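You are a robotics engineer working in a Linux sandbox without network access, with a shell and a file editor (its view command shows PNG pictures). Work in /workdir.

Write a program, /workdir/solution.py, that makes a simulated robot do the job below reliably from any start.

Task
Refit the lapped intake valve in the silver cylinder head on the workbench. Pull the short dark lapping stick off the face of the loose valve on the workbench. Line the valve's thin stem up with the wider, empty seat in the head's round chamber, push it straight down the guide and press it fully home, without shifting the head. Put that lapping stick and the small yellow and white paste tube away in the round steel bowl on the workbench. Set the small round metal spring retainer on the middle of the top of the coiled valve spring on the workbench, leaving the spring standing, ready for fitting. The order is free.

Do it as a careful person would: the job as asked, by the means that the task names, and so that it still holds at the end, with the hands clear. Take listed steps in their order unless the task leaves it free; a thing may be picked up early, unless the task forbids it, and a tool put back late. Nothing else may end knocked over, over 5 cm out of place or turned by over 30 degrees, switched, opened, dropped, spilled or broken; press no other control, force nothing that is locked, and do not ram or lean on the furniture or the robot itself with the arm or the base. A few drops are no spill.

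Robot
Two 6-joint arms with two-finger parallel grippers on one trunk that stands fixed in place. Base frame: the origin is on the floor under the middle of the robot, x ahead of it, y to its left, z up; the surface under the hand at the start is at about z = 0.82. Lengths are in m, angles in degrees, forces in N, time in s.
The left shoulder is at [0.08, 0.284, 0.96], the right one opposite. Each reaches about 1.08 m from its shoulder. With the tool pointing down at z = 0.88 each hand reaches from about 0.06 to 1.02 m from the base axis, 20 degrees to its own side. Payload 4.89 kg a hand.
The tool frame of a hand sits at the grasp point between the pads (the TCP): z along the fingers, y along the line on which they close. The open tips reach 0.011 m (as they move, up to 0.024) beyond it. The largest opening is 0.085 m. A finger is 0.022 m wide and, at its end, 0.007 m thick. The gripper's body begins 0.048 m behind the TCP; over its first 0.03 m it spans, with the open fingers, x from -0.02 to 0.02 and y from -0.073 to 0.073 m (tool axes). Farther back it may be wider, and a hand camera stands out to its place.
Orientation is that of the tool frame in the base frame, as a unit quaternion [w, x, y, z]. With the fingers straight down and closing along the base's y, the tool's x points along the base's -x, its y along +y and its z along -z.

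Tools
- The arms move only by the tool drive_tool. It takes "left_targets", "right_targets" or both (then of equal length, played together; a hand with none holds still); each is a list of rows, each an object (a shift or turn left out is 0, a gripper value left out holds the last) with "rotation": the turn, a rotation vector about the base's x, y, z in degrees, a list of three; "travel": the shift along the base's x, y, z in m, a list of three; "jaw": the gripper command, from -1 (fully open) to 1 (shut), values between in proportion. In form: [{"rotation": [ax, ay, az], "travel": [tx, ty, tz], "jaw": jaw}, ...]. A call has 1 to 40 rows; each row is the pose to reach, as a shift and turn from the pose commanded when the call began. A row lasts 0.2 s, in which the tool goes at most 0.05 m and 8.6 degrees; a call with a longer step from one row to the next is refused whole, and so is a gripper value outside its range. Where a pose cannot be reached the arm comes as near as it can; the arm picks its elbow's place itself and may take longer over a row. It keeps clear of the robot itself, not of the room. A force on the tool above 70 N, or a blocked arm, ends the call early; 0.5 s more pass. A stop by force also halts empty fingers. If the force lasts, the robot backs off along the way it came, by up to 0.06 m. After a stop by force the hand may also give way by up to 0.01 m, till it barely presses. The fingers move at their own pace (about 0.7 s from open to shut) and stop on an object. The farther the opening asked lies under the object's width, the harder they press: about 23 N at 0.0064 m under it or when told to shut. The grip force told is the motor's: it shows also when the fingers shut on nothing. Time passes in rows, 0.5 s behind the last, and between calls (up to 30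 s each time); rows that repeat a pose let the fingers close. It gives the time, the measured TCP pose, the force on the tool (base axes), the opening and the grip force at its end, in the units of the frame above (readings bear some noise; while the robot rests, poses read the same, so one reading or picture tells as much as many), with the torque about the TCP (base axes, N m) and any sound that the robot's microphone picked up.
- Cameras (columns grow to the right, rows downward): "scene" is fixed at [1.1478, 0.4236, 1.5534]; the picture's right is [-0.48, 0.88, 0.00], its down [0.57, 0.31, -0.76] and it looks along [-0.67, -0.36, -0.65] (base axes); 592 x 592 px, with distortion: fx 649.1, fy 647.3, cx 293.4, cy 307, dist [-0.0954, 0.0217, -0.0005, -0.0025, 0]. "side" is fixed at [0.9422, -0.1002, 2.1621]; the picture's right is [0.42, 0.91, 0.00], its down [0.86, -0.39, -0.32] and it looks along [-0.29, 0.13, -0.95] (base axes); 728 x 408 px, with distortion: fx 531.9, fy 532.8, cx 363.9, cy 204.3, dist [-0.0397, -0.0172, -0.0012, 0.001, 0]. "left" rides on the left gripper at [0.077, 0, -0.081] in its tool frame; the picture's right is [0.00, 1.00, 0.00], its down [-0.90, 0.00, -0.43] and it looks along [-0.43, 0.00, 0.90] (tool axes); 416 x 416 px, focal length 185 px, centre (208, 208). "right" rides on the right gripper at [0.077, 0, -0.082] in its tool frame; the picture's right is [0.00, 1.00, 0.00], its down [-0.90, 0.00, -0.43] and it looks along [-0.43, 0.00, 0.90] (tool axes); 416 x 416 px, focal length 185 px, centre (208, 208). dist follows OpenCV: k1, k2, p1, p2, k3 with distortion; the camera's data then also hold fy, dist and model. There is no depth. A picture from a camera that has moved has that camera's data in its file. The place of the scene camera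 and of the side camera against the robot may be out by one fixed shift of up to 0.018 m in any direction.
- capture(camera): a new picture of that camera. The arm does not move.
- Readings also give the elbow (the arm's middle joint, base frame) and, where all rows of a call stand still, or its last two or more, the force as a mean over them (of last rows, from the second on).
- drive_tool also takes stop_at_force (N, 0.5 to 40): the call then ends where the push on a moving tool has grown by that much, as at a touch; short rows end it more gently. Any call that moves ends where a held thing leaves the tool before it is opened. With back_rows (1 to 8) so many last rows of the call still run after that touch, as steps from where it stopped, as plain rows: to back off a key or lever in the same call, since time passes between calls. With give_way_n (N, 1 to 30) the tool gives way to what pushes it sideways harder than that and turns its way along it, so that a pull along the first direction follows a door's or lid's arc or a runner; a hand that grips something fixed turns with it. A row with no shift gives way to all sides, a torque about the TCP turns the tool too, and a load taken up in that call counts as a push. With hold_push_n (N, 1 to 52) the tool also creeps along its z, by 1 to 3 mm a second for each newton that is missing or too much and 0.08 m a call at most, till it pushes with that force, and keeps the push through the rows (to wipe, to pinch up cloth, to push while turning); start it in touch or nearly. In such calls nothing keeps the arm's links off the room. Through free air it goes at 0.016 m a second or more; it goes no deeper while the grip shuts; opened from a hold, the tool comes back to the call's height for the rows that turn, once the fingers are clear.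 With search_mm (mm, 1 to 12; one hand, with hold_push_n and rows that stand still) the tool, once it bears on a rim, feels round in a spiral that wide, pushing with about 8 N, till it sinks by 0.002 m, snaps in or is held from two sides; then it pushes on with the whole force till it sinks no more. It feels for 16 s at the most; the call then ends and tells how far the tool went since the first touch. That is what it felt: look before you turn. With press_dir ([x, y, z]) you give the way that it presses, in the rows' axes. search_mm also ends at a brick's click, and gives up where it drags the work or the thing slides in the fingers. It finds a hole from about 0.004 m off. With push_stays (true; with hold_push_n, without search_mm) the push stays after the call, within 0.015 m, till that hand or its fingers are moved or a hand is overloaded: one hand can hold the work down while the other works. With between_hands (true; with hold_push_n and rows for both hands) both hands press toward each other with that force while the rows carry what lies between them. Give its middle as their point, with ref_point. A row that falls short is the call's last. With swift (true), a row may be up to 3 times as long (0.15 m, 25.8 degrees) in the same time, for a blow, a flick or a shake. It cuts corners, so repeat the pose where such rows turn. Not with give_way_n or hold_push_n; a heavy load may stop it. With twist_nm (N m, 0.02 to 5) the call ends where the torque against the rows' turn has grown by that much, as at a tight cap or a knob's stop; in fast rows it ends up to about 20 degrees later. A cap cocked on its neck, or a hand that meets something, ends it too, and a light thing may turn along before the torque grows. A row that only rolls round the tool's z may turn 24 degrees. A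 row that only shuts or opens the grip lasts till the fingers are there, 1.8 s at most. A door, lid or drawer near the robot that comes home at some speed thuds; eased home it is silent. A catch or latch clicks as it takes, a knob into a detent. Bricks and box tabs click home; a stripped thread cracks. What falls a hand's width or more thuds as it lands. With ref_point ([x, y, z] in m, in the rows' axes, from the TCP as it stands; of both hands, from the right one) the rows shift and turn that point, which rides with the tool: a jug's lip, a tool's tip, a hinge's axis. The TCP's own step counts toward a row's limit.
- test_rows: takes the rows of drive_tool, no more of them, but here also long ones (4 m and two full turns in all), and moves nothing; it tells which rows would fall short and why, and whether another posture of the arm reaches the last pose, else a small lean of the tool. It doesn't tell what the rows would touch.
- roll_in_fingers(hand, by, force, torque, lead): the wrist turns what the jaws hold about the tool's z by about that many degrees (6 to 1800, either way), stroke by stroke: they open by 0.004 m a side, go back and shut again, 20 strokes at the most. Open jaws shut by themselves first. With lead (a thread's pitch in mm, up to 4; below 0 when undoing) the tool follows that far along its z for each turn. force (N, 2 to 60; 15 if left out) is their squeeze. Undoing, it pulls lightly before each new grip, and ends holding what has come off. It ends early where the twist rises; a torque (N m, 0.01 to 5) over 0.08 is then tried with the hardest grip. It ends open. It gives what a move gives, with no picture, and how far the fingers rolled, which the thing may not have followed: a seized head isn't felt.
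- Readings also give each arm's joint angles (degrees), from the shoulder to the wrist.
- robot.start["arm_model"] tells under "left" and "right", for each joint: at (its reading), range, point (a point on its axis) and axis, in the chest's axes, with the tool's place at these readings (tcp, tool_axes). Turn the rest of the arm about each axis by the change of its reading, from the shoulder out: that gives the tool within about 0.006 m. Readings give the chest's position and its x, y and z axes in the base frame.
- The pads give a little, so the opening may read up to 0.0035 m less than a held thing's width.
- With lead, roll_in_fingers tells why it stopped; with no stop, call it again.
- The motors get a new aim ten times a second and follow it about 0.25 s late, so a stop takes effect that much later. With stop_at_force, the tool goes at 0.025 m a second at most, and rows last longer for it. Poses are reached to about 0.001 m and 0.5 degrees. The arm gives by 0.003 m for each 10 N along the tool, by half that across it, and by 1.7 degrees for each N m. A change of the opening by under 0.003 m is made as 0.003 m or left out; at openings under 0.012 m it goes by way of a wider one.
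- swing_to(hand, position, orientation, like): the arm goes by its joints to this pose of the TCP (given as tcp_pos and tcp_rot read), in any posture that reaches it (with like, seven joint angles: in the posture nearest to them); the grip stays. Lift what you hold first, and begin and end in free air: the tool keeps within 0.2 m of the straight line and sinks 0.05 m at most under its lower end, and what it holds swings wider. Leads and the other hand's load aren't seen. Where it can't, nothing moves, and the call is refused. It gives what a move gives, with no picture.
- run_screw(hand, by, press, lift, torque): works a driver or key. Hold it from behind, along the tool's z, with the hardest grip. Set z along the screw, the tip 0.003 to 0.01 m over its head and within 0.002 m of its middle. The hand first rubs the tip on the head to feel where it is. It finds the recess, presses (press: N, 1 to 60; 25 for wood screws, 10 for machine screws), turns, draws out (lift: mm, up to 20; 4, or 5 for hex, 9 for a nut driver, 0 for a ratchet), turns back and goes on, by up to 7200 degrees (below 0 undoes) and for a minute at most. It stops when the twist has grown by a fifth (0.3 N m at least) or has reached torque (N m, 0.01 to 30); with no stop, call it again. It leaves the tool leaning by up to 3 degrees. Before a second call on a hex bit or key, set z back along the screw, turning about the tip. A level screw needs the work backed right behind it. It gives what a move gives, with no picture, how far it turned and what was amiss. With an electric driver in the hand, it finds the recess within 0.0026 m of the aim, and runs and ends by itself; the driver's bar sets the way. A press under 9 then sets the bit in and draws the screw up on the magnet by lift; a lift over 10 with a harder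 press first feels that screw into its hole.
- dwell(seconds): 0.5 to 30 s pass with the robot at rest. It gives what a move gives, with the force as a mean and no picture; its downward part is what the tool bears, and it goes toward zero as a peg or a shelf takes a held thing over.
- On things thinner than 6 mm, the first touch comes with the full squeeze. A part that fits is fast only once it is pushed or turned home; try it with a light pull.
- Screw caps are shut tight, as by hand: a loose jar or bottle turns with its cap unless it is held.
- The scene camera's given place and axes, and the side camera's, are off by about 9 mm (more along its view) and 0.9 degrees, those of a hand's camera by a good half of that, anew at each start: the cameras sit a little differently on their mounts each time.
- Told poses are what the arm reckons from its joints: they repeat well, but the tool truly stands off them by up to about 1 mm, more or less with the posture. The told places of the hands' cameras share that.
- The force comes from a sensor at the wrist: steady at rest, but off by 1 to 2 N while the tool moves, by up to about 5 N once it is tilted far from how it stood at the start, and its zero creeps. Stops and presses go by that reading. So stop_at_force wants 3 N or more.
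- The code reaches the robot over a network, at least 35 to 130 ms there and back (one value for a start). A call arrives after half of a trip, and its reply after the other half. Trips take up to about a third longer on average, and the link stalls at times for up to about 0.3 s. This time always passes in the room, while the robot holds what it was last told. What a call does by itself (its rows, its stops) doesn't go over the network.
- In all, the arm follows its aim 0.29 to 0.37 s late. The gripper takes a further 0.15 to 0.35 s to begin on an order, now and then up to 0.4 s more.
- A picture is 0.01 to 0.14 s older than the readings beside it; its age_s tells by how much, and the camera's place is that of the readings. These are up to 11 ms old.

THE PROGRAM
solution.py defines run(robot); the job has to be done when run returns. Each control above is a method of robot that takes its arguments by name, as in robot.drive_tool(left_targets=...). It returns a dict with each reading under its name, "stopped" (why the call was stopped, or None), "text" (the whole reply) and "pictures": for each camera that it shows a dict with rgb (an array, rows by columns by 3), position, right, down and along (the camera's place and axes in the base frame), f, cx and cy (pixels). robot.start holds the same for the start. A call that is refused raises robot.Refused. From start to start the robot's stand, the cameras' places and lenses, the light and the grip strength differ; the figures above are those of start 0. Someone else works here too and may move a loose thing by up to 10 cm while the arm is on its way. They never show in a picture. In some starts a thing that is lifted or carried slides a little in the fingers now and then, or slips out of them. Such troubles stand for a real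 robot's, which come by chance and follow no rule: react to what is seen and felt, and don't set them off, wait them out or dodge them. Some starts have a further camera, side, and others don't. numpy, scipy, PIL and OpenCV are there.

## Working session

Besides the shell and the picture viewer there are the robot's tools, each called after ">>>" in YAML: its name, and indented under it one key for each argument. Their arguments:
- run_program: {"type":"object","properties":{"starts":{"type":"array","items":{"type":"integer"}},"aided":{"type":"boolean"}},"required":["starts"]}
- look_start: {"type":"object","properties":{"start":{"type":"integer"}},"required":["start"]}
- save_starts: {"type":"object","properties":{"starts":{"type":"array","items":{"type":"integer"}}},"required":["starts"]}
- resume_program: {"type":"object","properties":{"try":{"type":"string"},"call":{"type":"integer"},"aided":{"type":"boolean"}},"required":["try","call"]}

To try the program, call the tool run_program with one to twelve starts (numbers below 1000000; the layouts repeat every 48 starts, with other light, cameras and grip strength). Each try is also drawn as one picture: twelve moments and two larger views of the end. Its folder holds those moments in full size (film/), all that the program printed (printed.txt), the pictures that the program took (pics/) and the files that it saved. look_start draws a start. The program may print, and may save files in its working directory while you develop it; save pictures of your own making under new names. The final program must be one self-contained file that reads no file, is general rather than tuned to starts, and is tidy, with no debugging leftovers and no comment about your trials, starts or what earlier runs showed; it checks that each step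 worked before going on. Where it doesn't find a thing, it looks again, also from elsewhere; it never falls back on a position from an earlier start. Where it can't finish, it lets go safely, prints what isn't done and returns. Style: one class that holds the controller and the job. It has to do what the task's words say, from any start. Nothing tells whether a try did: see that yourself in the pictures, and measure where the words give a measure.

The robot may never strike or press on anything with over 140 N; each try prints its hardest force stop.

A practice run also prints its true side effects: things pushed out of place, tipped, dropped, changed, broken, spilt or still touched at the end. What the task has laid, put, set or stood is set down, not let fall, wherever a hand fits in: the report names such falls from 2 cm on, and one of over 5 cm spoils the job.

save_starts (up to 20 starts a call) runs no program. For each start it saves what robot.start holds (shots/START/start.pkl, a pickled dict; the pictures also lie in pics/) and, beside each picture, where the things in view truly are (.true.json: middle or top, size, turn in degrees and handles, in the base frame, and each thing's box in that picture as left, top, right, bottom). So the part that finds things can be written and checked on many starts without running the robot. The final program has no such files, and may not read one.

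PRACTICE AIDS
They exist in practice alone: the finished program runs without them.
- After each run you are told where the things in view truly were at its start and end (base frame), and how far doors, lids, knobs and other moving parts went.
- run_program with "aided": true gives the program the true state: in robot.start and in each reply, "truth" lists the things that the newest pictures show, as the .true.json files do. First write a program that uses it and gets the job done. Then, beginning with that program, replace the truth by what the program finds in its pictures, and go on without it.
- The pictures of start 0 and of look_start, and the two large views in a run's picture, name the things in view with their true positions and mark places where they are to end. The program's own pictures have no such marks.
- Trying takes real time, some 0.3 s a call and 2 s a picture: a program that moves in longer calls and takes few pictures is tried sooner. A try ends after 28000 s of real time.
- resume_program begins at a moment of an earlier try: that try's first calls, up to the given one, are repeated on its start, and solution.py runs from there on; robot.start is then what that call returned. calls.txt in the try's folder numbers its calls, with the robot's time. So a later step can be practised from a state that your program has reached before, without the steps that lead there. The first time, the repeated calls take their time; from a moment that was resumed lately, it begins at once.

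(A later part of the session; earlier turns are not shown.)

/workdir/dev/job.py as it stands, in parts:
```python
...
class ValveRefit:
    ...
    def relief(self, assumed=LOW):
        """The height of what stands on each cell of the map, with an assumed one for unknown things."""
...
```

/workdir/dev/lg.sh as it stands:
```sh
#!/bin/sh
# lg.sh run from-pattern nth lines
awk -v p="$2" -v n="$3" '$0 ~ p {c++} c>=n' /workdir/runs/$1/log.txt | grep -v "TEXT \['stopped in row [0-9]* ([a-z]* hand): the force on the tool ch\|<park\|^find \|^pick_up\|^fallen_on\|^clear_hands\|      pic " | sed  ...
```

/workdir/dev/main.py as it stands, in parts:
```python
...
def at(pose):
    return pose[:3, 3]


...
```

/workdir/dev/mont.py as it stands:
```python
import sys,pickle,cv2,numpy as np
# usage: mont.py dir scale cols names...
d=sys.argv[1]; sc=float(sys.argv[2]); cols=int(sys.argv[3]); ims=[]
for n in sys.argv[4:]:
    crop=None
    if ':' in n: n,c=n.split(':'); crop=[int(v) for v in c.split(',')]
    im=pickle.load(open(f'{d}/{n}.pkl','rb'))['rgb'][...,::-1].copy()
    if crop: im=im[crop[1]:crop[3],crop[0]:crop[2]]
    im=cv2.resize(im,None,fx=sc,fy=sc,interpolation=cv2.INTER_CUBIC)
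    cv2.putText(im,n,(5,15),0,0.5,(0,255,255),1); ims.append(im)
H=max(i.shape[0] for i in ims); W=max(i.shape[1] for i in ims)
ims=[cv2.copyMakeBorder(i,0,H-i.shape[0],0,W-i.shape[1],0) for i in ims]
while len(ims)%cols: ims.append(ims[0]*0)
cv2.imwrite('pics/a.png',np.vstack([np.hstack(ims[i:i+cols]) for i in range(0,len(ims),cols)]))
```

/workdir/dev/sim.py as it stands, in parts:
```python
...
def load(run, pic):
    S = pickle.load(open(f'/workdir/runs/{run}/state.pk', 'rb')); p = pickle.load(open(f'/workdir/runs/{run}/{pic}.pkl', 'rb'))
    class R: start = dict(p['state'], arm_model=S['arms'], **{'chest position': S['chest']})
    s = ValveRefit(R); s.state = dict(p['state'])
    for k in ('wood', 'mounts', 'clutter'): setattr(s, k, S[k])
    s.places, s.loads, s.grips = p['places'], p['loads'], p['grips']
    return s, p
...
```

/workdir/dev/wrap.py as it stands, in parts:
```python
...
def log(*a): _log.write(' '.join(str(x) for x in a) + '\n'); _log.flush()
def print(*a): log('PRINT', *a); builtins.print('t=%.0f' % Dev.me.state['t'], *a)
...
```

```bash
cd /workdir; cat runs/020_start9/printed.txt | tail -40; echo ------; dev/lg.sh 020_start9 "Trouble" 1 130
```

```text
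scenario tube_brush
t=251 Trouble: the tube slipped out of the right hand.
t=334 Trouble: the tube cannot be got clear of other things.
t=412 Trouble: the tube cannot be got clear of other things.
t=491 Trouble: the tube cannot be got clear of other things.
t=572 Trouble: the tube cannot be got clear of other things.
t=609 Trouble: the right hand missed the tube.
t=686 Trouble: the tube cannot be got clear of other things.
t=763 Trouble: the tube cannot be got clear of other things.
t=770 Not done: the paste tube is not in the bowl.
------
PRINT Trouble: the tube slipped out of the right hand.
 #105 t=252 R [ 698.6 -216.8 960.4] yaw 17 lean 0 F [-0.2, -0.1, -0.2] w 0.0 back_off<attempt
put_away tube
 -> False
 #108 t=260 R [ 777.1 -214.7 1074.9] yaw 0 lean 1 F [-0.6, 0.6, 0.1] w 0.0 travel<look_down
 #109 t=263 R [ 779.4 -216.4 929.9] yaw -0 lean 0 F [-0.2, 0.1, 0.2] w 0.0 travel<look_down
 MOVED valve paste tube [0.529, -0.22, 0.829] -> [0.655, -0.149, 0.829] 15.0 87
 spot tube 26 0.60 [ 656.2 -149.5 830. ] yaw -179 | 0.39 [ 701.1 -240.6 830. ] yaw 79
 #112 t=266 R [ 746.4 -210.2 929.6] yaw 0 lean 0 F [0.3, 0.4, -0.3] w 0.0 travel<look_down
 spot tube 27 0.78 [ 655.7 -149.7 830. ] yaw -178 | 0.42 [632.5 -84. 830. ] yaw 25
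 found tube [ 655.7 -149.7 830. ] yaw -178
fetch_out right tube
 #115 t=274 R [ 682.3 -176.6 889.7] yaw -89 lean 30 F [0.3, -0.4, 0.9] w 0.0 travel<fetch_out
 #116 t=274 R [ 681.1 -176.9 881.6] yaw -88 lean 30 F [-0.1, -0.2, 0.7] w 0.0 travel<fetch_out
 #117 t=278 R [ 681.6 -158.2 849.4] yaw -88 lean 30 F [0.1, -0.1, 1.1] w 0.0 TOUCH fetch_out<g
 #118 t=279 R [ 681.7 -158.2 849.3] yaw -88 lean 30 F [0.3, -0.3, 3.1] w 0.0 rise<fetch_out
 #119 t=283 R [ 713.3 -209.1 847.9] yaw -88 lean 30 F [0.1, 0.3, 1.7] w 0.0 fetch_out<g
 #120 t=284 R [ 714. -229. 882.7] yaw -88 lean 30 F [0.2, -0.6, 0.5] w 0.0 back_off<fetch_out
 -> False
 #121 t=285 R [ 713.8 -228.7 886.6] yaw -88 lean 30 F [-0.1, -0.7, 0.7] w 0.0 travel<look_down
 #122 t=288 R [ 761.4 -200.8 930.2] yaw -0 lean 0 F [-0.1, 0.0, -0.4] w 0.0 travel<look_down
 MOVED valve paste tube [0.655, -0.149, 0.829] -> [0.658, -0.156, 0.829] 15.0 87
 MOVED wire brush [0.658, -0.309, 0.828] -> [0.653, -0.329, 0.828] -119.0 0
 spot tube 28 0.83 [ 658.5 -156.1 830. ] yaw -178 | 0.38 [ 677.1 -152.5 830. ] yaw 5
 #125 t=292 R [ 746.7 -210.5 930. ] yaw 0 lean 0 F [-0.1, 0.2, 0.1] w 0.0 travel<look_down
 spot tube 29 0.85 [ 658. -156.3 830. ] yaw -178 | 0.37 [ 654.7 -125.8 830. ] yaw -68
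 found tube [ 658. -156.3 830. ] yaw -178
fetch_out right tube
 #128 t=299 R [ 655.2 -183.8 889.6] yaw -89 lean 30 F [0.6, -0.7, 0.9] w 0.0 travel<fetch_out
 #129 t=300 R [ 655.9 -184.3 881.3] yaw -88 lean 30 F [0.2, -0.3, 0.7] w 0.0 travel<fetch_out
 #130 t=303 R [ 654.7 -168.7 856.2] yaw -88 lean 30 F [0.4, -0.8, 0.5] w 0.0 TOUCH fetch_out<g
 #131 t=304 R [ 655.2 -169.4 854.5] yaw -88 lean 30 F [0.3, -0.5, 0.7] w 0.0 rise<fetch_out
 #132 t=308 R [ 686. -220.7 854.6] yaw -88 lean 30 F [0.0, -0.4, 0.6] w 0.0 fetch_out<g
 #133 t=309 R [ 686.6 -239.7 889.4] yaw -88 lean 30 F [-0.1, -0.4, 0.1] w 0.0 back_off<fetch_out
 -> False
 #134 t=310 R [ 686.9 -240.5 950.8] yaw -88 lean 30 F [0.3, -0.5, 0.3] w 0.0 travel<look_down
 #135 t=314 R [ 763.2 -207.2 950.9] yaw 0 lean 0 F [-0.3, -0.1, 0.2] w 0.0 travel<look_down
 #136 t=315 R [ 763. -207.5 930.4] yaw -0 lean 0 F [-0.4, -0.1, 0.1] w 0.0 travel<look_down
 MOVED valve paste tube [0.658, -0.156, 0.829] -> [0.659, -0.149, 0.829] 7.0 87
 spot tube 30 0.77 [ 660.5 -150.2 830. ] yaw 174 | 0.39 [ 700.9 -275.4 830. ] yaw 71
 #139 t=318 R [ 747.5 -210. 929.7] yaw 0 lean 0 F [0.0, 0.0, 0.0] w 0.0 travel<look_down
 spot tube 31 0.80 [ 659.9 -149.9 830. ] yaw 174 | 0.42 [631.7 -83.9 830. ] yaw 25
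 found tube [ 659.9 -149.9 830. ] yaw 174
fetch_out right tube
 #142 t=324 R [ 682.1 -180.8 887.5] yaw 84 lean 30 F [0.9, -0.6, 0.9] w 0.0 travel<fetch_out
 #143 t=325 R [ 681.2 -180.1 880.7] yaw 84 lean 30 F [0.3, -0.4, 1.1] w 0.0 travel<fetch_out
 #144 t=329 R [ 685.3 -161.4 849.4] yaw 84 lean 30 F [0.5, -0.4, 1.1] w 0.0 TOUCH fetch_out<g
 #145 t=330 R [ 685.4 -161.5 849.3] yaw 84 lean 30 F [0.7, -0.2, 3.5] w 0.0 rise<fetch_out
 #146 t=333 R [ 709.2 -216.9 848.2] yaw 84 lean 30 F [0.3, -0.2, 1.1] w 0.0 fetch_out<g
 #147 t=334 R [ 706.9 -236.4 882.9] yaw 84 lean 30 F [0.2, -0.7, 0.8] w 0.0 back_off<fetch_out
PRINT Trouble: the tube cannot be got clear of other things.
 #148 t=335 R [ 705.3 -255.6 917.6] yaw 84 lean 30 F [0.8, -0.7, 0.6] w 0.0 back_off<attempt
put_away tube
 -> False
 #151 t=344 R [ 757.9 -203.4 1021. ] yaw 0 lean 0 F [-0.3, -0.1, 0.1] w 0.0 travel<look_down
 #152 t=346 R [ 758.1 -204.9 929.3] yaw 0 lean 0 F [0.0, 0.1, 0.0] w 0.0 travel<look_down
 MOVED valve paste tube [0.659, -0.149, 0.829] -> [0.668, -0.17, 0.829] 7.0 87
 MOVED wire brush [0.653, -0.329, 0.828] -> [0.65, -0.338, 0.828] -122.0 0
 spot tube 32 0.89 [ 668.4 -170.3 830. ] yaw 175 | 0.39 [ 687.2 -170.5 830. ] yaw -2
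 #155 t=349 R [ 742.2 -170.4 929.6] yaw -0 lean 0 F [0.6, 0.2, -0.2] w 0.0 travel<look_down
 spot tube 33 0.93 [ 667.7 -169.6 830. ] yaw 176 | 0.40 [ 638.1 -106.9 830. ] yaw 26
 found tube [ 667.7 -169.6 830. ] yaw 176
fetch_out right tube
 #158 t=356 R [ 663.6 -184. 886.4] yaw -94 lean 15 F [0.4, -0.1, 0.4] w 0.0 travel<fetch_out
 #159 t=359 R [ 664.7 -176.3 858.4] yaw -94 lean 15 F [0.3, -0.1, 1.0] w 0.0 TOUCH fetch_out<g
 #160 t=360 R [ 664.7 -176.4 858.4] yaw -94 lean 15 F [0.2, -0.3, 3.1] w 0.0 rise<fetch_out
 #161 t=364 R [ 690.7 -230.1 857.1] yaw -94 lean 15 F [0.2, 0.0, 0.5] w 0.0 fetch_out<g
 #162 t=365 R [ 690.4 -240.4 895.8] yaw -94 lean 15 F [0.4, -0.2, -0.3] w 0.0 back_off<fetch_out
 -> False
 #163 t=368 R [ 767.9 -223.5 930.4] yaw 0 lean 0 F [0.0, -0.1, -0.3] w 0.0 travel<look_down
 spot tube 34 0.83 [ 668.6 -170.6 830. ] yaw 173 | 0.38 [ 687.3 -171.4 830. ] yaw -2
 #166 t=373 R [ 741.9 -170.1 929.4] yaw 0 lean 0 F [0.2, 0.0, -0.3] w 0.0 travel<look_down
 spot tube 35 0.93 [ 667.7 -169.3 830. ] yaw 176 | 0.39 [ 637.7 -107.2 830. ] yaw 26
 found tube [ 667.7 -169.3 830. ] yaw 176
fetch_out right tube
 #169 t=379 R [ 676.3 -184.2 885.6] yaw -94 lean 15 F [0.2, -0.1, 0.1] w 0.0 travel<fetch_out
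 #170 t=382 R [ 676.6 -176.4 855.2] yaw -94 lean 15 F [0.3, 0.2, 0.5] w 0.0 TOUCH fetch_out<g
 #171 t=383 R [ 676.7 -176.5 854.9] yaw -94 lean 15 F [0.5, -0.5, 1.8] w 0.0 rise<fetch_out
 #172 t=387 R [ 702.3 -230.2 853.8] yaw -94 lean 15 F [0.1, 0.0, 0.3] w 0.0 fetch_out<g
 #173 t=388 R [ 701.8 -240.3 892.8] yaw -94 lean 15 F [0.5, 0.1, 0.2] w 0.0 back_off<fetch_out
 -> False
 #174 t=392 R [ 767.8 -223.2 930. ] yaw -0 lean 0 F [-0.5, 0.0, -0.3] w 0.0 travel<look_down
 MOVED valve paste tube [0.668, -0.17, 0.829] -> [0.669, -0.167, 0.829] 2.0 87
 spot tube 36 0.81 [ 669.9 -167.4 830. ] yaw 169 | 0.39 [ 688.8 -169.8 830. ] yaw -6
 #177 t=396 R [ 743.5 -167.4 929.6] yaw 0 lean 0 F [0.2, 0.0, -0.2] w 0.0 travel<look_down
 spot tube 37 0.94 [ 669.4 -166.5 830. ] yaw 171 | 0.45 [682.3 -96.3 830. ] yaw -174
 found tube [ 669.4 -166.5 830. ] yaw 171
fetch_out right tube
 #180 t=403 R [ 692.8 -184. 885.4] yaw -98 lean 15 F [0.3, -0.1, 0.4] w 0.0 travel<fetch_out
 #181 t=406 R [ 693.4 -174.9 849.8] yaw -99 lean 15 F [0.4, -0.2, 0.4] w 0.0 TOUCH fetch_out<g
 #182 t=407 R [ 693.6 -175. 849.7] yaw -99 lean 15 F [0.4, 0.0, 2.8] w 0.0 rise<fetch_out
 #183 t=411 R [ 715. -230.9 848.5] yaw -99 lean 15 F [0.4, 0.6, 0.4] w 0.0 fetch_out<g
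 #184 t=412 R [ 713.4 -240.5 887.8] yaw -99 lean 15 F [0.5, 0.1, 0.2] w 0.0 back_off<fetch_out
PRINT Trouble: the tube cannot be got clear of other things.
 #185 t=413 R [ 711.7 -251.5 925.7] yaw -99 lean 15 F [0.4, 0.0, 0.2] w 0.0 back_off<attempt
put_away tube
 -> False
 #188 t=422 R [ 764.1 -221.3 1073.6] yaw -0 lean 0 F [-0.2, 0.1, 0.1] w 0.0 travel<look_down
 #189 t=424 R [ 765.3 -222.5 930.7] yaw -0 lean 0 F [0.2, 0.4, 0.1] w 0.0 travel<look_down
 MOVED valve paste tube [0.669, -0.167, 0.829] -> [0.67, -0.17, 0.829] 2.0 87
 MOVED wire brush [0.651, -0.339, 0.828] -> [0.65, -0.345, 0.828] -134.0 0
 spot tube 38 0.84 [ 670.3 -170.8 830. ] yaw 169 | 0.40 [ 689.1 -173. 830. ] yaw -9
 #192 t=429 R [ 744.6 -170.5 929.5] yaw 0 lean 0 F [0.6, 0.0, 0.0] w 0.0 travel<look_down
 spot tube 39 0.93 [ 669.7 -170.1 830. ] yaw 171 | 0.38 [ 686.3 -107.4 830. ] yaw -73
 found tube [ 669.7 -170.1 830. ] yaw 171
fetch_out right tube
 #195 t=435 R [ 676.6 -185.8 889.1] yaw 81 lean 15 F [0.7, 0.1, 0.2] w 0.0 travel<fetch_out
 #196 t=436 R [ 676.4 -185.5 885.1] yaw 81 lean 15 F [0.1, -0.2, 0.9] w 0.0 travel<fetch_out
 #197 t=440 R [ 678.7 -177.9 855.1] yaw 81 lean 15 F [0.5, 0.1, 0.7] w 0.0 TOUCH fetch_out<g
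 #198 t=440 R [ 678.7 -178.1 855. ] yaw 81 lean 15 F [0.3, -0.2, 2.8] w 0.0 rise<fetch_out
 #199 t=444 R [ 700.3 -233.6 853.5] yaw 81 lean 15 F [0.4, 0.4, 0.4] w 0.0 fetch_out<g
 #200 t=445 R [ 699.2 -243.5 892.9] yaw 81 lean 15 F [0.2, 0.0, 0.1] w 0.0 back_off<fetch_out
 -> False
 #201 t=448 R [ 764.6 -225.6 929.3] yaw 0 lean 0 F [0.0, -0.2, -0.2] w 0.0 travel<look_down
 spot tube 40 0.84 [ 670.3 -170.6 830. ] yaw 168 | 0.40 [ 689. -172.9 830. ] yaw -7
 #204 t=452 R [ 744.1 -170.1 930. ] yaw -0 lean 0 F [-0.2, -0.2, 0.1] w 0.0 travel<look_down
 spot tube 41 0.94 [ 669.7 -169.5 830. ] yaw 171 | 0.39 [ 636.9 -107.5 830. ] yaw 27
 found tube [ 669.7 -169.5 830. ] yaw 171
fetch_out right tube
 #207 t=458 R [ 692.9 -187.5 887.7] yaw 81 lean 15 F [0.5, 0.2, 0.4] w 0.0 travel<fetch_out
 #208 t=459 R [ 691.6 -187.5 885.8] yaw 81 lean 15 F [0.6, -0.5, 0.4] w 0.0 travel<fetch_out
 #209 t=463 R [ 694.6 -177.8 849.6] yaw 81 lean 15 F [-0.1, -0.5, 1.3] w 0.0 TOUCH fetch_out<g
 #210 t=464 R [ 694.7 -177.8 849.5] yaw 81 lean 15 F [0.3, -0.2, 2.7] w 0.0 rise<fetch_out
 #211 t=467 R [ 715.9 -234.4 848.2] yaw 81 lean 15 F [0.2, 0.1, 0.4] w 0.0 fetch_out<g
 #212 t=468 R [ 713.5 -244.4 887.1] yaw 81 lean 15 F [0.4, -0.3, 0.0] w 0.0 back_off<fetch_out
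 -> False
 #213 t=472 R [ 765.6 -225.4 929.4] yaw 0 lean 0 F [-0.2, -0.1, -0.3] w 0.0 travel<look_down
 MOVED wire brush [0.65, -0.345, 0.828] -> [0.649, -0.347, 0.828] -136.0 0
 spot tube 42 0.83 [ 670.5 -171.2 830. ] yaw 168 | 0.40 [ 689.1 -174. 830. ] yaw -7
 #216 t=475 R [ 744.4 -170.1 929.3] yaw -0 lean 0 F [0.4, -0.2, -0.5] w 0.0 travel<look_down
```

```bash
cd /workdir; cat runs/020_start15/printed.txt | tail -40; echo ------; dev/lg.sh 020_start15 "Trouble" 1 90; cat dev/inj.py
```

```text
scenario tube_brush
t=252 Trouble: injected drop of the tube.
t=289 Trouble: something is in the right hand's way.
t=345 Trouble: something is in the right hand's way.
t=378 Trouble: something is in the right hand's way.
t=410 Trouble: something is in the right hand's way.
t=441 Trouble: the right hand cannot get at the tube.
t=464 Trouble: something is in the right hand's way.
t=492 Trouble: the right hand cannot get at the tube.
t=500 Not done: the paste tube is not in the bowl.
------
PRINT Trouble: injected drop of the tube.
 #106 t=253 R [ 769.3 -279.3 960.2] yaw 12 lean 0 F [1.4, -0.6, 0.6] w 50.0 back_off<attempt
put_away tube
 -> False
 #109 t=262 R [ 810.2 -211.8 1070.5] yaw 60 lean 0 F [1.1, 0.0, 1.3] w 50.0 travel<look_down
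 #110 t=264 R [ 809.8 -211.1 929.7] yaw 60 lean 0 F [1.1, -0.5, 1.5] w 50.0 travel<look_down
 MOVED valve paste tube [0.529, -0.22, 0.829] -> [0.842, -0.259, 0.829] 61.0 87
 spot tube 26 0.79 [ 842. -258.7 830. ] yaw -126 | 0.37 [ 819.5 -239.6 830. ] yaw 55
 #113 t=268 R [ 809.6 -211.3 980.2] yaw 60 lean 0 F [1.7, -0.4, 0.7] w 50.0 travel<look_down
 #114 t=270 R [ 801.8 -194.6 979.8] yaw 120 lean 0 F [1.6, -1.0, 1.4] w 50.0 travel<look_down
 #115 t=272 R [ 802.2 -194.7 930.3] yaw 120 lean 0 F [1.3, -1.1, 1.8] w 50.0 travel<look_down
 spot tube 27 0.97 [ 843.9 -257.7 830. ] yaw -129 | 0.38 [ 822.5 -237.3 830. ] yaw 50
 found tube [ 843.9 -257.7 830. ] yaw -129
fetch_out right tube
 #118 t=278 R [ 801.7 -194.8 1069.6] yaw 120 lean 0 F [1.6, -1.3, 0.1] w 50.0 travel<fetch_out
 #119 t=280 R [ 841.4 -260.3 1071.2] yaw 50 lean 0 F [1.7, -0.8, 1.1] w 0.0 travel<fetch_out
 #121 t=289 R [ 842.2 -259.6 901.4] yaw 51 lean 0 F [0.6, -0.5, 1.5] w 0.0 TOUCH travel<fetch_out
PRINT Trouble: something is in the right hand's way.
 #122 t=290 R [ 842. -260.1 942. ] yaw 51 lean 0 F [1.9, -1.0, 0.5] w 0.0 back_off<attempt
put_away tube
 -> False
 #125 t=300 R [ 880.6 -193.5 930.2] yaw 60 lean 0 F [1.5, -1.0, 0.6] w 0.0 travel<look_down
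 spot tube 28 0.96 [ 843.9 -257.8 830. ] yaw -129 | 0.39 [ 862.2 -254.5 830. ] yaw -29
 found tube [ 843.9 -257.8 830. ] yaw -129
fetch_out right tube
 #128 t=304 R [ 881.2 -193.6 980. ] yaw 60 lean 0 F [1.9, -0.9, 0.8] w 0.0 travel<fetch_out
 #129 t=307 R [ 841.3 -260.5 980.6] yaw 140 lean 0 F [2.1, -0.7, 1.2] w 0.0 travel<fetch_out
 #130 t=312 R [ 842.3 -260.2 884.6] yaw 141 lean 0 F [1.6, -1.5, 1.2] w 0.0 travel<fetch_out
 #131 t=315 R [ 841.5 -259.5 858.5] yaw 140 lean 0 F [1.2, -1.1, 2.3] w 0.0 TOUCH fetch_out<g
 #132 t=316 R [ 841.5 -259.5 858.5] yaw 140 lean 0 F [1.3, -1.3, 3.8] w 0.0 rise<fetch_out
 #133 t=320 R [ 782.4 -250.7 857.8] yaw 140 lean 0 F [1.8, -1.1, 2.6] w 0.0 fetch_out<g
 #134 t=321 R [ 782.2 -250.5 897.1] yaw 140 lean 0 F [1.7, -0.8, 0.7] w 0.0 back_off<fetch_out
 -> False
 #135 t=322 R [ 781.5 -250.3 980. ] yaw 140 lean 0 F [1.7, -0.9, 1.1] w 0.0 travel<look_down
 #136 t=326 R [ 850.1 -211.7 980.8] yaw 30 lean 0 F [1.4, -1.2, 0.7] w 0.0 travel<look_down
 #137 t=328 R [ 849.1 -212.1 929.8] yaw 30 lean 0 F [1.3, -1.2, 1.5] w 0.0 travel<look_down
 spot tube 29 0.87 [ 841.4 -257.8 830. ] yaw -127 | 0.37 [ 840.4 -238.9 830. ] yaw 132
 #140 t=332 R [ 878.3 -193.8 929.8] yaw 60 lean 0 F [1.4, -1.0, 0.7] w 0.0 travel<look_down
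 spot tube 30 0.96 [ 843. -257.6 830. ] yaw -129 | 0.38 [ 861.4 -254. 830. ] yaw -29
 found tube [ 843. -257.6 830. ] yaw -129
fetch_out right tube
 #143 t=337 R [ 878.3 -193.9 1019.9] yaw 60 lean 0 F [1.4, -1.0, 0.6] w 0.0 travel<fetch_out
 #144 t=338 R [ 822.7 -281.9 1019.9] yaw 51 lean 0 F [1.2, -1.4, 1.1] w 28.8 travel<fetch_out
 #146 t=345 R [ 823.2 -281.7 894.9] yaw 51 lean 0 F [0.5, -0.3, 2.0] w 28.8 TOUCH travel<fetch_out
PRINT Trouble: something is in the right hand's way.
 #147 t=346 R [ 822.8 -282.4 935.2] yaw 51 lean 0 F [0.5, -0.9, 0.4] w 28.8 back_off<attempt
put_away tube
 -> False
 #150 t=357 R [ 880.2 -194.8 931.4] yaw 60 lean 0 F [0.6, -1.4, 1.1] w 28.8 travel<look_down
 spot tube 31 0.93 [ 842.9 -258. 830. ] yaw -129 | 0.37 [ 861.2 -254.7 830. ] yaw -30
 found tube [ 842.9 -258. 830. ] yaw -129
fetch_out right tube
 #153 t=363 R [ 879.5 -194.4 1043.7] yaw 60 lean 0 F [1.0, -1.1, 0.5] w 28.8 travel<fetch_out
 #155 t=370 R [ 823.5 -282. 1045.2] yaw -129 lean 0 F [1.7, -1.0, 1.1] w 28.8 travel<fetch_out
 #157 t=378 R [ 822.2 -282.2 892.9] yaw -129 lean 0 F [1.7, -1.3, 0.8] w 28.8 TOUCH travel<fetch_out
PRINT Trouble: something is in the right hand's way.
 #158 t=379 R [ 822.4 -282.3 933.3] yaw -129 lean 0 F [1.5, -1.4, 1.5] w 28.8 back_off<attempt
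put_away tube
 -> False
 #161 t=390 R [ 879. -194.2 930.2] yaw 60 lean 0 F [1.2, -1.0, 1.1] w 28.8 travel<look_down
 spot tube 32 0.93 [ 842.8 -257.4 830. ] yaw -129 | 0.40 [ 861. -254.1 830. ] yaw -30
 found tube [ 842.8 -257.4 830. ] yaw -129
fetch_out right tube
 #164 t=395 R [ 879.2 -194.2 1044.4] yaw 60 lean 0 F [1.4, -0.8, 0.4] w 28.8 travel<fetch_out
 #166 t=402 R [ 841.1 -260.5 1045.8] yaw -129 lean 0 F [1.8, -0.5, 0.9] w 0.0 travel<fetch_out
 #168 t=410 R [ 841. -259.7 899. ] yaw -129 lean 0 F [1.2, -0.7, 0.6] w 0.0 TOUCH travel<fetch_out
PRINT Trouble: something is in the right hand's way.
 #169 t=411 R [ 840.4 -259.4 939.2] yaw -129 lean 0 F [1.9, -1.2, 0.5] w 0.0 back_off<attempt
put_away tube
 -> False
 #172 t=422 R [ 879.5 -194.2 931.1] yaw 60 lean 0 F [1.1, -1.1, 0.8] w 0.0 travel<look_down
 spot tube 33 0.94 [ 842.9 -257.8 830. ] yaw -129 | 0.37 [ 861.2 -254.6 830. ] yaw -30
 found tube [ 842.9 -257.8 830. ] yaw -129
fetch_out right tube
 #175 t=426 R [ 879.2 -194.2 999.6] yaw 60 lean 0 F [1.9, -0.6, 1.2] w 0.0 travel<fetch_out
 #176 t=431 R [ 840.8 -259.3 999.8] yaw -39 lean 0 F [1.4, -1.0, 1.5] w 0.0 travel<fetch_out
 #178 t=437 R [ 840.7 -260.2 885.1] yaw -40 lean 0 F [1.9, -1.0, 1.5] w 0.0 travel<fetch_out
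 #179 t=440 R [ 840.8 -260.2 866.8] yaw -40 lean 0 F [1.1, -0.3, 2.6] w 0.0 TOUCH fetch_out<g
 #180 t=441 R [ 840.4 -261.1 884.9] yaw -39 lean 0 F [2.1, -1.1, 0.7] w 0.0 fetch_out<g
PRINT Trouble: the right hand cannot get at the tube.
 #181 t=442 R [ 840.4 -261.1 925.2] yaw -39 lean 0 F [1.7, -0.9, 1.2] w 0.0 back_off<attempt
put_away tube
 -> False
 #184 t=452 R [ 878.9 -193.5 930.5] yaw 60 lean 0 F [1.5, -1.0, 1.8] w 0.0 travel<look_down
 spot tube 34 0.95 [ 843. -257.7 830. ] yaw -129 | 0.40 [ 861.3 -254.2 830. ] yaw -29
 found tube [ 843. -257.7 830. ] yaw -129
fetch_out right tube
 #187 t=456 R [ 879.2 -194. 1019.3] yaw 60 lean 0 F [1.2, -1.1, 1.1] w 0.0 travel<fetch_out
 #188 t=457 R [ 832.8 -270.4 1021. ] yaw 51 lean 0 F [0.9, -0.9, 1.1] w 0.0 travel<fetch_out
 #190 t=464 R [ 833.7 -269.2 894.1] yaw 51 lean 0 F [0.5, -1.1, 1.6] w 0.0 TOUCH travel<fetch_out

# ---- practice only: let things go on purpose to exercise the recovery
import os
RNG = np.random.default_rng(int.from_bytes(os.urandom(4), 'little'))
SCEN = RNG.choice(SCENARIOS)
WHAT = SCEN.split('_')[0]
builtins.print('scenario', SCEN); log('scenario', SCEN)
_follow = Dev.follow
Dev.left_to_drop = 3
def stack(): 
    out = []; f = sys._getframe(1)
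    while f: out.append(f.f_code.co_name); f = f.f_back
    return out
def where(s, hand, poses):
    name = s.loads.get(hand); st = stack()
    if name != WHAT or not s.left_to_drop or poses is None: return None
    mid = np.array([middle_of(name, p @ s.grips[hand]) for p in poses])
    if SCEN.endswith('_in') and 'lay_in_bowl' in st and 'set_down' not in st:
        d = np.linalg.norm((mid - at(s.places['bowl']))[:, :2], axis=1); k = np.where(d < RNG.uniform(0.025, 0.07))[0]
        return k[0] if len(k) else None
    if SCEN == 'tube_brush' and 'lay_in_bowl' in st and 'set_down' not in st and len(poses) > 12: return 1
    if SCEN.endswith('_bowl') and 'put_away' in st:
        d = np.linalg.norm((mid - at(s.places['bowl']))[:, :2], axis=1); k = np.where(d < RNG.uniform(0.08, 0.11))[0]
        return k[0] if len(k) else None
    if SCEN in ('stick_lane', 'retainer_flip') and ('put_away' in st or 'set_retainer' in st) and 'turn_over' not in st and 'fetch_out' not in st and np.linalg.norm((mid[0] - mid[-1])[:2]) > 0.03: return 1
    if SCEN == 'valve_way' and 'insert' in st and np.linalg.norm((mid[0] - mid[-1])[:2]) > 0.04: return RNG.integers(len(poses) // 4, len(poses))
    if SCEN == 'valve_port' and 'feel_for_guide' in st and len(poses) > 2: return RNG.integers(0, len(poses) - 1)
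    if SCEN == 'retainer_way' and 'set_retainer' in st and np.linalg.norm((mid[0] - mid[-1])[:2]) > 0.02: return RNG.integers(len(poses) // 3, len(poses))
def follow(s, hand, poses, opening=None, guard=None):
    k = where(s, hand, poses)
    if k is None: return _follow(s, hand, poses, opening, guard)
    s.left_to_drop -= 1
    _follow(s, hand, poses[:k + 1], opening, guard)
    if SCEN == 'valve_port': _follow(s, hand, [shift(*RNG.normal(size=2) * 0.003) @ s.tool(hand)])
    n, s.left_to_drop = s.left_to_drop, 0
    if SCEN == 'stick_lane':
        b = at(s.places['bowl']); p = np.array([RNG.uniform(0.69, 0.73), b[1] + RNG.uniform(0.02, 0.065), TABLE + 0.1])
        y0 = yaw_and_lean(s.tool(hand))[0]
        s.travel(hand, upright(p, y0 + RNG.uniform(-0.7, 0.7)))
    if SCEN == 'tube_brush':
        dy = s.places['head'][1, 3] + 0.058
        p = np.array([RNG.uniform(0.66, 0.71), dy + RNG.uniform(-0.25, -0.2), TABLE + 0.1]) if RNG.uniform() < 0.75 else np.array([0.77, dy - 0.28, TABLE + 0.1])
        s.travel(hand, upright(p, yaw_and_lean(s.tool(hand))[0] + RNG.uniform(-0.3, 0.3)))
    if SCEN == 'retainer_flip':
        s.travel(hand, s.choose(hand, [upright((0.42, 0.12, TABLE + 0.07), y * DEG) @ spin(Y, 75) for y in (-90, 90, 0, 60)]))
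    s.left_to_drop = n
    log('INJECT', ps(s.carried(hand)))
    name = s.loads.pop(hand); s.places[name] = s.carried(hand); T = s.tool(hand)
    s.set_jaws(hand, s.width(hand) + 0.02)
    raise RuntimeError('injected drop of the ' + name)
Dev.follow = follow
NEED = {'tube': ['tube'], 'stick': ['tube', 'valve and stick', 'stick'], 'valve': ['valve and stick', 'stick', 'valve'], 'retainer': ['retainer']}[WHAT]
def only(fn):
    f = getattr(Dev, fn)
    setattr(Dev, fn, lambda s, name: f(s, name) if name in NEED else s.__setattr__('stuck_together', s.stuck_together and name != 'valve and stick'))
for _n in ('put_away', 'pull_stick_off', 'fit_valve', 'set_retainer'): only(_n)
TRIES = 8
_sweep = Dev.sweep
Dev.sweep = lambda s, near: itertools.islice(_sweep(s, near), 4 if s.places else None)
```

```bash
cd /workdir; ls runs/020_start9 runs/020_start9/pics | head -90; python3 dev/mont.py runs/020_start9 1 3 026 027 029 033 037 041
```

```text
runs/020_start9:
001.pkl
002.pkl
003.pkl
004.pkl
005.pkl
006.pkl
007.pkl
008.pkl
009.pkl
010.pkl
011.pkl
012.pkl
013.pkl
014.pkl
015.pkl
016.pkl
017.pkl
018.pkl
019.pkl
020.pkl
021.pkl
022.pkl
023.pkl
024.pkl
025.pkl
026.pkl
027.pkl
028.pkl
029.pkl
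030.pkl
031.pkl
032.pkl
033.pkl
034.pkl
035.pkl
036.pkl
037.pkl
038.pkl
039.pkl
040.pkl
041.pkl
042.pkl
043.pkl
044.pkl
045.pkl
046.pkl
047.pkl
048.pkl
049.pkl
050.pkl
051.pkl
052.pkl
053.pkl
054.pkl
055.pkl
056.pkl
057.pkl
058.pkl
059.pkl
060.pkl
061.pkl
062.pkl
063.pkl
calls.txt
film
film.png
log.txt
pics
printed.txt
solution.py
state.pk

runs/020_start9/pics:
000_left.json
000_left.png
000_right.json
000_right.png
000_scene.json
000_scene.png
000_side.json
000_side.png
003_left.json
003_left.png
007_left.json
007_left.png
011_left.json
011_left.png
014_left.json
014_left.png
```

View /workdir/pics/a.png

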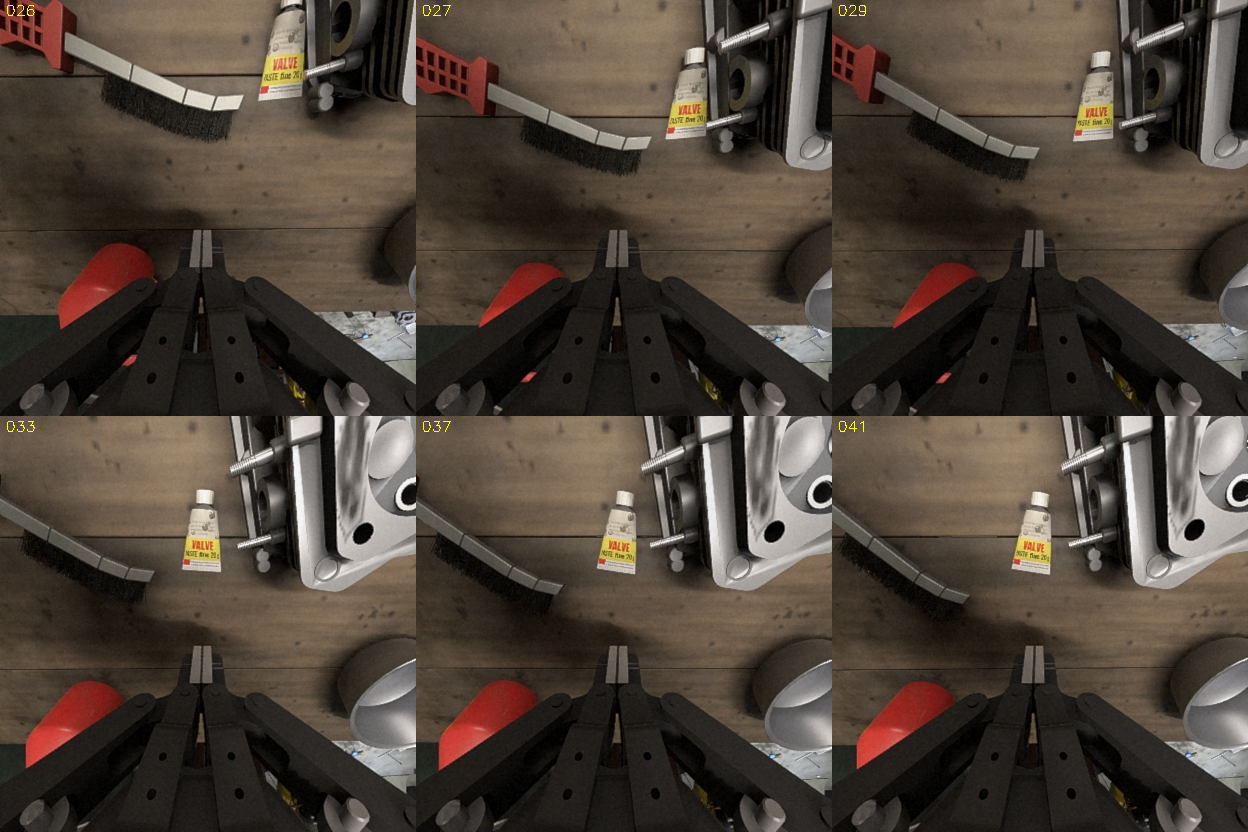

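```bash
cd /workdir; cat > dev/t40.py <<'E'
import glob,re,numpy as np
for f in sorted(glob.glob('runs/0[12]*/log.txt')):
    L=open(f).read().split('\n')
    for i,l in enumerate(L):
        if l.startswith('fetch_out'):
            blk=[]
            for m in L[i+1:i+60]:
                if m.startswith('fetch_out') : break
                blk.append(m)
                if m.startswith('  found') or m.startswith(' found') or 'found ' in m: break
            name=l.split()[2]
            txt='\n'.join(blk)
            kind='press' if 'rise<fetch_out' in txt else ('pinch' if 'grip<fetch_out' in txt else 'none')
            tr=re.findall(r'Trouble: (.*)',txt)
            mv=[re.sub(r'\s+',' ',m)[7:] for m in blk if 'MOVED' in m]
            print(f.split('/')[1],name,kind,tr[:1],'|'.join(re.sub(r', 0\.8\d+\]',']',m)[:62] for m in mv[:2]))
E
python3 dev/t40.py | grep -v "020_start9\|020_start15" | cut -c1-190 | tail -70; cat dev/sim.py; cat dev/build.sh
```

```text
014_start26 retainer none [] spring retainer [0.574, 0.23] -> [0.581, 0.101] 89.0 0
015_start21 valve none [] intake valve [0.616, -0.081, 0.908] -> [0.407, -0.159] 92.0 82
015_start21 valve none [] intake valve [0.644, -0.069, 0.908] -> [0.546, 0.139] 92.0 81
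015_start21 valve none ["a place is out of the right hand's reach."] 
015_start23 retainer none ['injected drop of the retainer.'] spring retainer [0.529, 0.22] -> [0.507, 0.215] -90.0 0
015_start33 stick none ['the right hand cannot get at the stick.'] intake valve [0.467, 0.107] -> [0.447, 0.12] -53.0 82
015_start33 stick none ['the right hand cannot get at the stick.'] 
015_start33 stick none ['the right hand cannot get at the stick.'] 
015_start33 stick none ['the right hand cannot get at the stick.'] 
015_start33 stick none ['the right hand cannot get at the stick.'] 
015_start34 tube none ['the right hand cannot get at the tube.'] steel wash bowl [0.83, 0.01] -> [0.831, 0.014] -90.0 0
015_start34 tube none ['injected drop of the tube.'] steel wash bowl [0.831, 0.014] -> [0.832, 0.016] -88.0 0|valve paste tube [0.849, -0.068] -> [0.793, -0.075] 157.0 72
015_start34 tube none ['the right hand fell short of its goal.'] 
015_start36 valve none [] intake valve [0.61, -0.111, 0.906] -> [0.403, -0.172] -104.0 8
015_start36 valve none [] intake valve [0.617, -0.128, 0.907] -> [0.406, -0.2] -96.0 81
015_start36 valve none [] intake valve [0.637, -0.128, 0.908] -> [0.407, -0.2] -88.0 81
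016_start20 tube none ['injected drop of the tube.'] valve paste tube [0.87, -0.115] -> [0.873, -0.097] 74.0 87
016_start20 tube press [] valve paste tube [0.915, -0.065] -> [0.952, -0.098] 149.0 87
016_start22 stick press [] lapping stick [0.708, -0.012] -> [0.668, -0.025] -71.0 92
016_start22 stick none [] lapping stick [0.668, -0.025] -> [0.594, 0.041] -90.0 92
016_start24 stick none [] intake valve [0.547, 0.166] -> [0.543, 0.17] -123.0 101|lapping stick [0.715, 0.115] -> [0.595, 0.14] -91.0 92
016_start24 stick press [] lapping stick [0.709, 0.117] -> [0.669, 0.104] -75.0 92
016_start25 stick none [] lapping stick [0.672, 0.028] -> [0.594, 0.039] -90.0 92
016_start26 stick press [] lapping stick [0.689, 0.07] -> [0.648, 0.08] -102.0 92
016_start26 stick none [] lapping stick [0.663, 0.03] -> [0.595, 0.08] -88.0 92
017_start42 tube press [] valve paste tube [0.578, -0.282] -> [0.526, -0.312] 11.0 87
019_start0 stick none ["a place is out of the right hand's reach."] intake valve [0.508, 0.166] -> [0.467, 0.161] -54.0 82
019_start1 tube press [] valve paste tube [0.531, -0.294] -> [0.486, -0.333] -38.0 87
019_start1 stick none ['the right hand cannot get at the stick.'] intake valve [0.487, 0.066] -> [0.466, 0.061] -53.0 81
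019_start2 tube none [] steel wash bowl [0.831, 0.01] -> [0.829, 0.012] -90.0 0|valve paste tube [0.844, 0.012] -> [0.48, 0.058] 11.0 87
019_start2 tube none [] valve paste tube [0.839, 0.013] -> [0.479, 0.06] 11.0 87
019_start3 tube none ['the right hand cannot get at the tube.'] 
019_start4 stick none ['the right hand cannot get at the stick.'] intake valve [0.487, 0.067] -> [0.466, 0.06] -54.0 82
019_start5 tube none ["a place is out of the right hand's reach."] 
019_start6 tube none ['the right hand cannot get at the tube.'] steel wash bowl [0.83, 0.06] -> [0.832, 0.058] -90.0 0|valve paste tube [0.832, 0.076] -> [0.835, 0.074] -161.0 87
019_start7 tube none ['the right hand cannot get at the tube.'] steel wash bowl [0.83, -0.04] -> [0.833, -0.042] -88.0 0|valve paste tube [0.838, -0.025] -> [0.841, -0.026] -96.0 90
020_start10 tube none ['the right hand cannot get at the tube.'] 
020_start10 tube none [] valve paste tube [0.807, -0.429] -> [0.42, -0.279] 10.0 87
020_start11 tube none [] valve paste tube [0.846, -0.324] -> [0.482, -0.3] 10.0 87
020_start11 tube press [] valve paste tube [0.527, -0.242] -> [0.466, -0.243] -47.0 87
020_start12 tube press [] valve paste tube [0.859, -0.032] -> [0.818, -0.076] -4.0 87
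020_start12 tube none [] valve paste tube [0.818, -0.076] -> [0.523, -0.278] 13.0 87
020_start12 tube press [] valve paste tube [0.878, -0.019] -> [0.829, -0.054] 159.0 72
020_start12 tube press [] valve paste tube [0.829, -0.054] -> [0.807, -0.109] 159.0 72
020_start14 tube press [] valve paste tube [0.676, -0.255] -> [0.719, -0.268] 150.0 106|wire brush [0.657, -0.359] -> [0.67, -0.36] -131.0 1
# offline stand-in: the program's planning with a state taken from a saved picture
import pickle, numpy as np
exec(open('/workdir/dev/main.py').read()); exec(open('/workdir/dev/job.py').read())
np.set_printoptions(precision=1, suppress=True, linewidth=200)
def load(run, pic):
    S = pickle.load(open(f'/workdir/runs/{run}/state.pk', 'rb')); p = pickle.load(open(f'/workdir/runs/{run}/{pic}.pkl', 'rb'))
    class R: start = dict(p['state'], arm_model=S['arms'], **{'chest position': S['chest']})
    s = ValveRefit(R); s.state = dict(p['state'])
    for k in ('wood', 'mounts', 'clutter'): setattr(s, k, S[k])
    s.places, s.loads, s.grips = p['places'], p['loads'], p['grips']
    return s, p
def put(s, hand, pose, via=None):
    j = s.state[hand + '_joint angles']
    for q in s.route(hand, pose): j = s.joints_for(hand, q, j, 0.5)
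    s.state[hand + '_joint angles'] = j; s.state[hand + '_tcp_pos'] = at(pose); s.state[hand + '_tcp_rot'] = np.roll(Rotation.from_matrix(pose[:3, :3]).as_quat(), 1)
    return j
#!/bin/sh
# usage: build.sh [final | extra.py]
cd /workdir
if [ "$1" = final ]; then cat dev/main.py dev/job.py > solution.py; else cat dev/main.py dev/job.py dev/wrap.py $1 > solution.py; fi
python3 -m py_compile solution.py && wc -l solution.py
```

```bash
cd /workdir; cat > dev/t41.py <<'E'
exec(open('/workdir/dev/sim.py').read())
ims=[]
for run,pic in (('020_start9','027'),('020_start15','027'),('020_start14','020')):
    s,p=load(run,pic)
    c=(s.clutter*255).astype(np.uint8); r=s.relief()
    im=np.dstack([c,c,c]); im[(r>0)]=(im[r>0]*0.6+np.array([0,0,100])).astype(np.uint8)
    im=im[80:230,40:230]
    ims.append(cv2.resize(im,None,fx=2.6,fy=2.6,interpolation=cv2.INTER_NEAREST))
    print({k:at(v)*1000 for k,v in s.places.items()})
cv2.imwrite('/workdir/pics/a.png',np.hstack(ims))
E
python3 dev/t41.py; dev/lg.sh 020_start10 "cannot get at" 1 40; cat runs/020_start10/printed.txt | tail; cat dev/wrap.py
```

```text
{'head': array([622.7, -57. , 910. ]), 'bowl': array([829.3,  59.6, 880. ]), 'spring': array([550.1, 280. , 856. ]), 'tube': array([ 704. , -214.7,  904.8])}
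{'head': array([624.4, -57.5, 910. ]), 'bowl': array([829.9,  60. , 880. ]), 'spring': array([550.3, 280. , 856. ]), 'tube': array([ 774.5, -277.6,  904.3])}
{}
PRINT Trouble: the right hand cannot get at the tube.
 #148 t=339 R [ 804.1 -424.2 910.1] yaw -53 lean 0 F [-0.2, 0.0, -0.4] w 50.8 back_off<attempt
put_away tube
 -> False
 #151 t=348 R [ 805.6 -504. 1070.8] yaw -90 lean 0 F [-0.2, 0.1, -0.1] w 50.8 travel<look_down
 TEXT ['stops so far: 1, the hardest at 75 N', 'stopped in row 10 (right hand): the force on the tool passed its limit at 75 N (the readings are from 
PRINT Trouble: stopped in row 10 (right hand): the force on the tool passed its limit at 75 N (the readings are from after the stop); the commanded po
 TEXT ['stops so far: 1, the hardest at 75 N']
 TEXT ['stops so far: 1, the hardest at 75 N']
put_away tube
 -> False
 TEXT ['stops so far: 1, the hardest at 75 N']
 #155 t=359 R [ 805. -502.9 1070.7] yaw -90 lean 0 F [-0.4, -0.3, 0.4] w 53.9 travel<look_down
 TEXT ['stops so far: 1, the hardest at 75 N']
 #156 t=362 R [ 805.2 -504.6 929.5] yaw -90 lean 0 F [-0.2, 0.1, 0.7] w 53.9 travel<look_down
 TEXT ['stops so far: 1, the hardest at 75 N']
 MOVED oil can [0.87, -0.451, 0.913] -> [0.881, -0.458, 0.913] 94.0 0
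 spot tube 33 0.98 [ 806.7 -429.1 830. ] yaw 127 | 0.37 [ 809.1 -403.5 830. ] yaw -81
 found tube [ 806.7 -429.1 830. ] yaw 127
fetch_out right tube
 TEXT ['stops so far: 1, the hardest at 75 N']
 #159 t=367 R [ 805.6 -504.6 1044.9] yaw -90 lean 0 F [-0.2, 0.3, -0.5] w 53.9 travel<fetch_out
 TEXT ['stops so far: 1, the hardest at 75 N']
 TEXT ['stops so far: 1, the hardest at 75 N']
 #161 t=375 R [ 804.5 -425.9 1045.5] yaw 126 lean 0 F [-0.1, -0.4, -0.2] w 44.8 travel<fetch_out
 TEXT ['stops so far: 1, the hardest at 75 N']
 TEXT ['stops so far: 1, the hardest at 75 N']
 #163 t=383 R [ 805.6 -426.9 884.2] yaw 127 lean 0 F [-0.2, -0.1, 0.1] w 44.8 travel<fetch_out
 TEXT ['stops so far: 1, the hardest at 75 N', 'stopped in row 8 (right hand): the force on the tool changed by as much as was asked; the commanded po
 #164 t=385 R [ 805.1 -426.2 868.5] yaw 127 lean 0 F [-0.2, -0.1, 0.2] w 44.8 TOUCH fetch_out<g
 TEXT ['stops so far: 1, the hardest at 75 N']
 #165 t=386 R [ 804.7 -426.6 884. ] yaw 127 lean 0 F [-0.2, 0.1, -0.7] w 44.8 fetch_out<g
PRINT Trouble: the right hand cannot get at the tube.
 TEXT ['stops so far: 1, the hardest at 75 N']
 #166 t=387 R [ 804.4 -426.5 923.8] yaw 127 lean 0 F [-0.2, -0.1, -0.5] w 44.8 back_off<attempt
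 TEXT ['stops so far: 1, the hardest at 75 N']
 TEXT ['stops so far: 1, the hardest at 75 N']
put_away tube
 -> False
 TEXT ['stops so far: 1, the hardest at 75 N']
scenario tube_brush
t=252 Trouble: injected drop of the tube.
t=293 Trouble: injected drop of the tube.
t=338 Trouble: the right hand cannot get at the tube.
t=350 Trouble: stopped in row 10 (right hand): the force on the tool passed its limit at 75 N (the readings are from after the stop); the commanded pose is now the measured one.
t=386 Trouble: the right hand cannot get at the tube.
t=467 Trouble: injected drop of the tube.
t=526 All is done.


# ======================= development wrapper =======================
import pickle, builtins, traceback, sys, time
np.set_printoptions(precision=1, suppress=True, linewidth=200)
_log = open('log.txt', 'w')
def log(*a): _log.write(' '.join(str(x) for x in a) + '\n'); _log.flush()
def print(*a): log('PRINT', *a); builtins.print('t=%.0f' % Dev.me.state['t'], *a)
def mm(p): return np.asarray(p) * 1e3
def ps(p): return '%s yaw %.0f' % (mm(at(p)), np.arctan2(p[1, 0], p[0, 0]) / DEG)
_fit, _spot = fit, spot
def fit(sights, pose, spread):
    p, s = _fit(sights, pose, spread); who = sys._getframe(1).f_code.co_name
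    if who != 'spot':
        d = inverse(pose) @ p; log('      fit', who, '%.2f' % s, 'd', mm(at(d)), 'rot', Rotation.from_matrix(d[:3, :3]).as_rotvec() / DEG)
    return p, s
def spot(view, name, *a):
    r = _spot(view, name, *a)
    if r and r[0][1] > 0.5 or a[1] < 0.1: log('      spot', name, view.get('n'), ' | '.join('%.2f %s' % (s, ps(p)) for p, s in r[:2] if s > 0.25))
    return r
class Dev(ValveRefit):
    def __init__(s, robot):
        Dev.me = s; s.n = 0; s.T = {}; s.calls = 0
        super().__init__(robot)
    def call(s, control, **k):
        s.calls += 1
        try: return super().call(control, **k)
        finally:
            ex = [l for l in s.state['text'].split('\n') if not l.startswith(('t:', 'left_', 'right_', 'chest', 'taken', 'left joints', 'right joints'))]
            if ex: log('      TEXT', [e[:110] for e in ex])
    def follow(s, hand, poses, opening=None, guard=None):
        r = super().follow(hand, poses, opening, guard); T = s.tool(hand); y, l = yaw_and_lean(T)
        who = [sys._getframe(i).f_code.co_name for i in range(1, 6)]; who = [w for w in who if w not in ('move', 'follow', '<genexpr>', 'traced')][:2]
        log('   #%d t=%.0f %s %s yaw %.0f lean %.0f e %s F %s w %.1f %s %s' % (s.calls, s.state['t'], hand[0].upper(), mm(at(T)), y / DEG, np.linalg.norm(l) / DEG, mm(at(T) - at(poses[-1])), s.state[hand + '_wrist_force'], s.width(hand) * 1e3, 'TOUCH' if r else '', '<'.join(who)))
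        return r
    def set_jaws(s, hand, o):
        w = super().set_jaws(hand, o); log('   #%d jaws %s %.1f -> %.1f F %s' % (s.calls, hand, o * 1e3, w * 1e3, s.state[hand + '_wrist_force'])); return w
    def picture(s, hand):
        s.call('dwell', seconds=0.5); s.calls += 1
        r = s.robot.capture(camera=hand); pic = r['pictures'][hand]; s.n += 1
        for t in r.get('truth', []):
            o = s.T.get(t['name'])
            if o and 'centre' in t and np.abs(np.array(o['centre']) - t['centre']).max() > 0.0015 and t['name'] != 'tube cap': log('      MOVED', t['name'], o['centre'], '->', t['centre'], t.get('yaw'), t.get('tilt'))
            s.T[t['name']] = t
        d = dict(pic, state={k: v for k, v in s.state.items() if k not in ('pictures', 'arm_model', 'truth')}, truth=dict(s.T), cam=hand, places=dict(s.places), loads=dict(s.loads), grips=dict(s.grips))
        if hand in s.mounts: d.update(wood=s.wood[hand], mount=s.mounts[hand])
        pickle.dump(d, open('%03d.pkl' % s.n, 'wb')); log('      pic %03d' % s.n, hand)
        pickle.dump({k: getattr(s, k) for k in ('arms', 'chest', 'wood', 'mounts', 'clutter', 'places', 'loads', 'grips', 'stuck_together')}, open('state.pk', 'wb'))
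        return pic
    def look(s, hand):
        v = super().look(hand); v['n'] = s.n; return v
def traced(name):
    f = getattr(ValveRefit, name)
    def g(s, *a):
        log(name, *[x for x in a if isinstance(x, str)]); r = f(s, *a)
        if name == 'find': log('   found', a[0], ps(s.places[a[0]]))
        if name == 'calibrate': log('   mount', mm(s.mounts[a[0]][:3]), s.mounts[a[0]][3:] / DEG)
        if name == 'measure_stem': log('   face', mm(at(s.grips['right'])), 'tip', mm(moved(s.grips['right'], TIP)))
        if name == 'meeting': log('   at', ps(r[0]))
        if name in ('fallen_on_head', 'in_bowl', 'seated', 'press_home'): log('   ->', r)
        return r
    setattr(Dev, name, g)
for _n in 'calibrate find take set_down lay_aside in_bowl put_away meeting pull_stick_off hand_over measure_stem insert seated press_home fit_valve set_retainer clear_hands turn_over fetch_out pick_up fallen_on_head'.split():
    if hasattr(ValveRefit, _n): traced(_n)
def run(robot):
    t = time.process_time()
    try: Dev(robot).run()
    except Exception: print(traceback.format_exc()[-700:])
    import resource; log('cpu', time.process_time() - t, 'MB', resource.getrusage(0).ru_maxrss / 1e3)
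```

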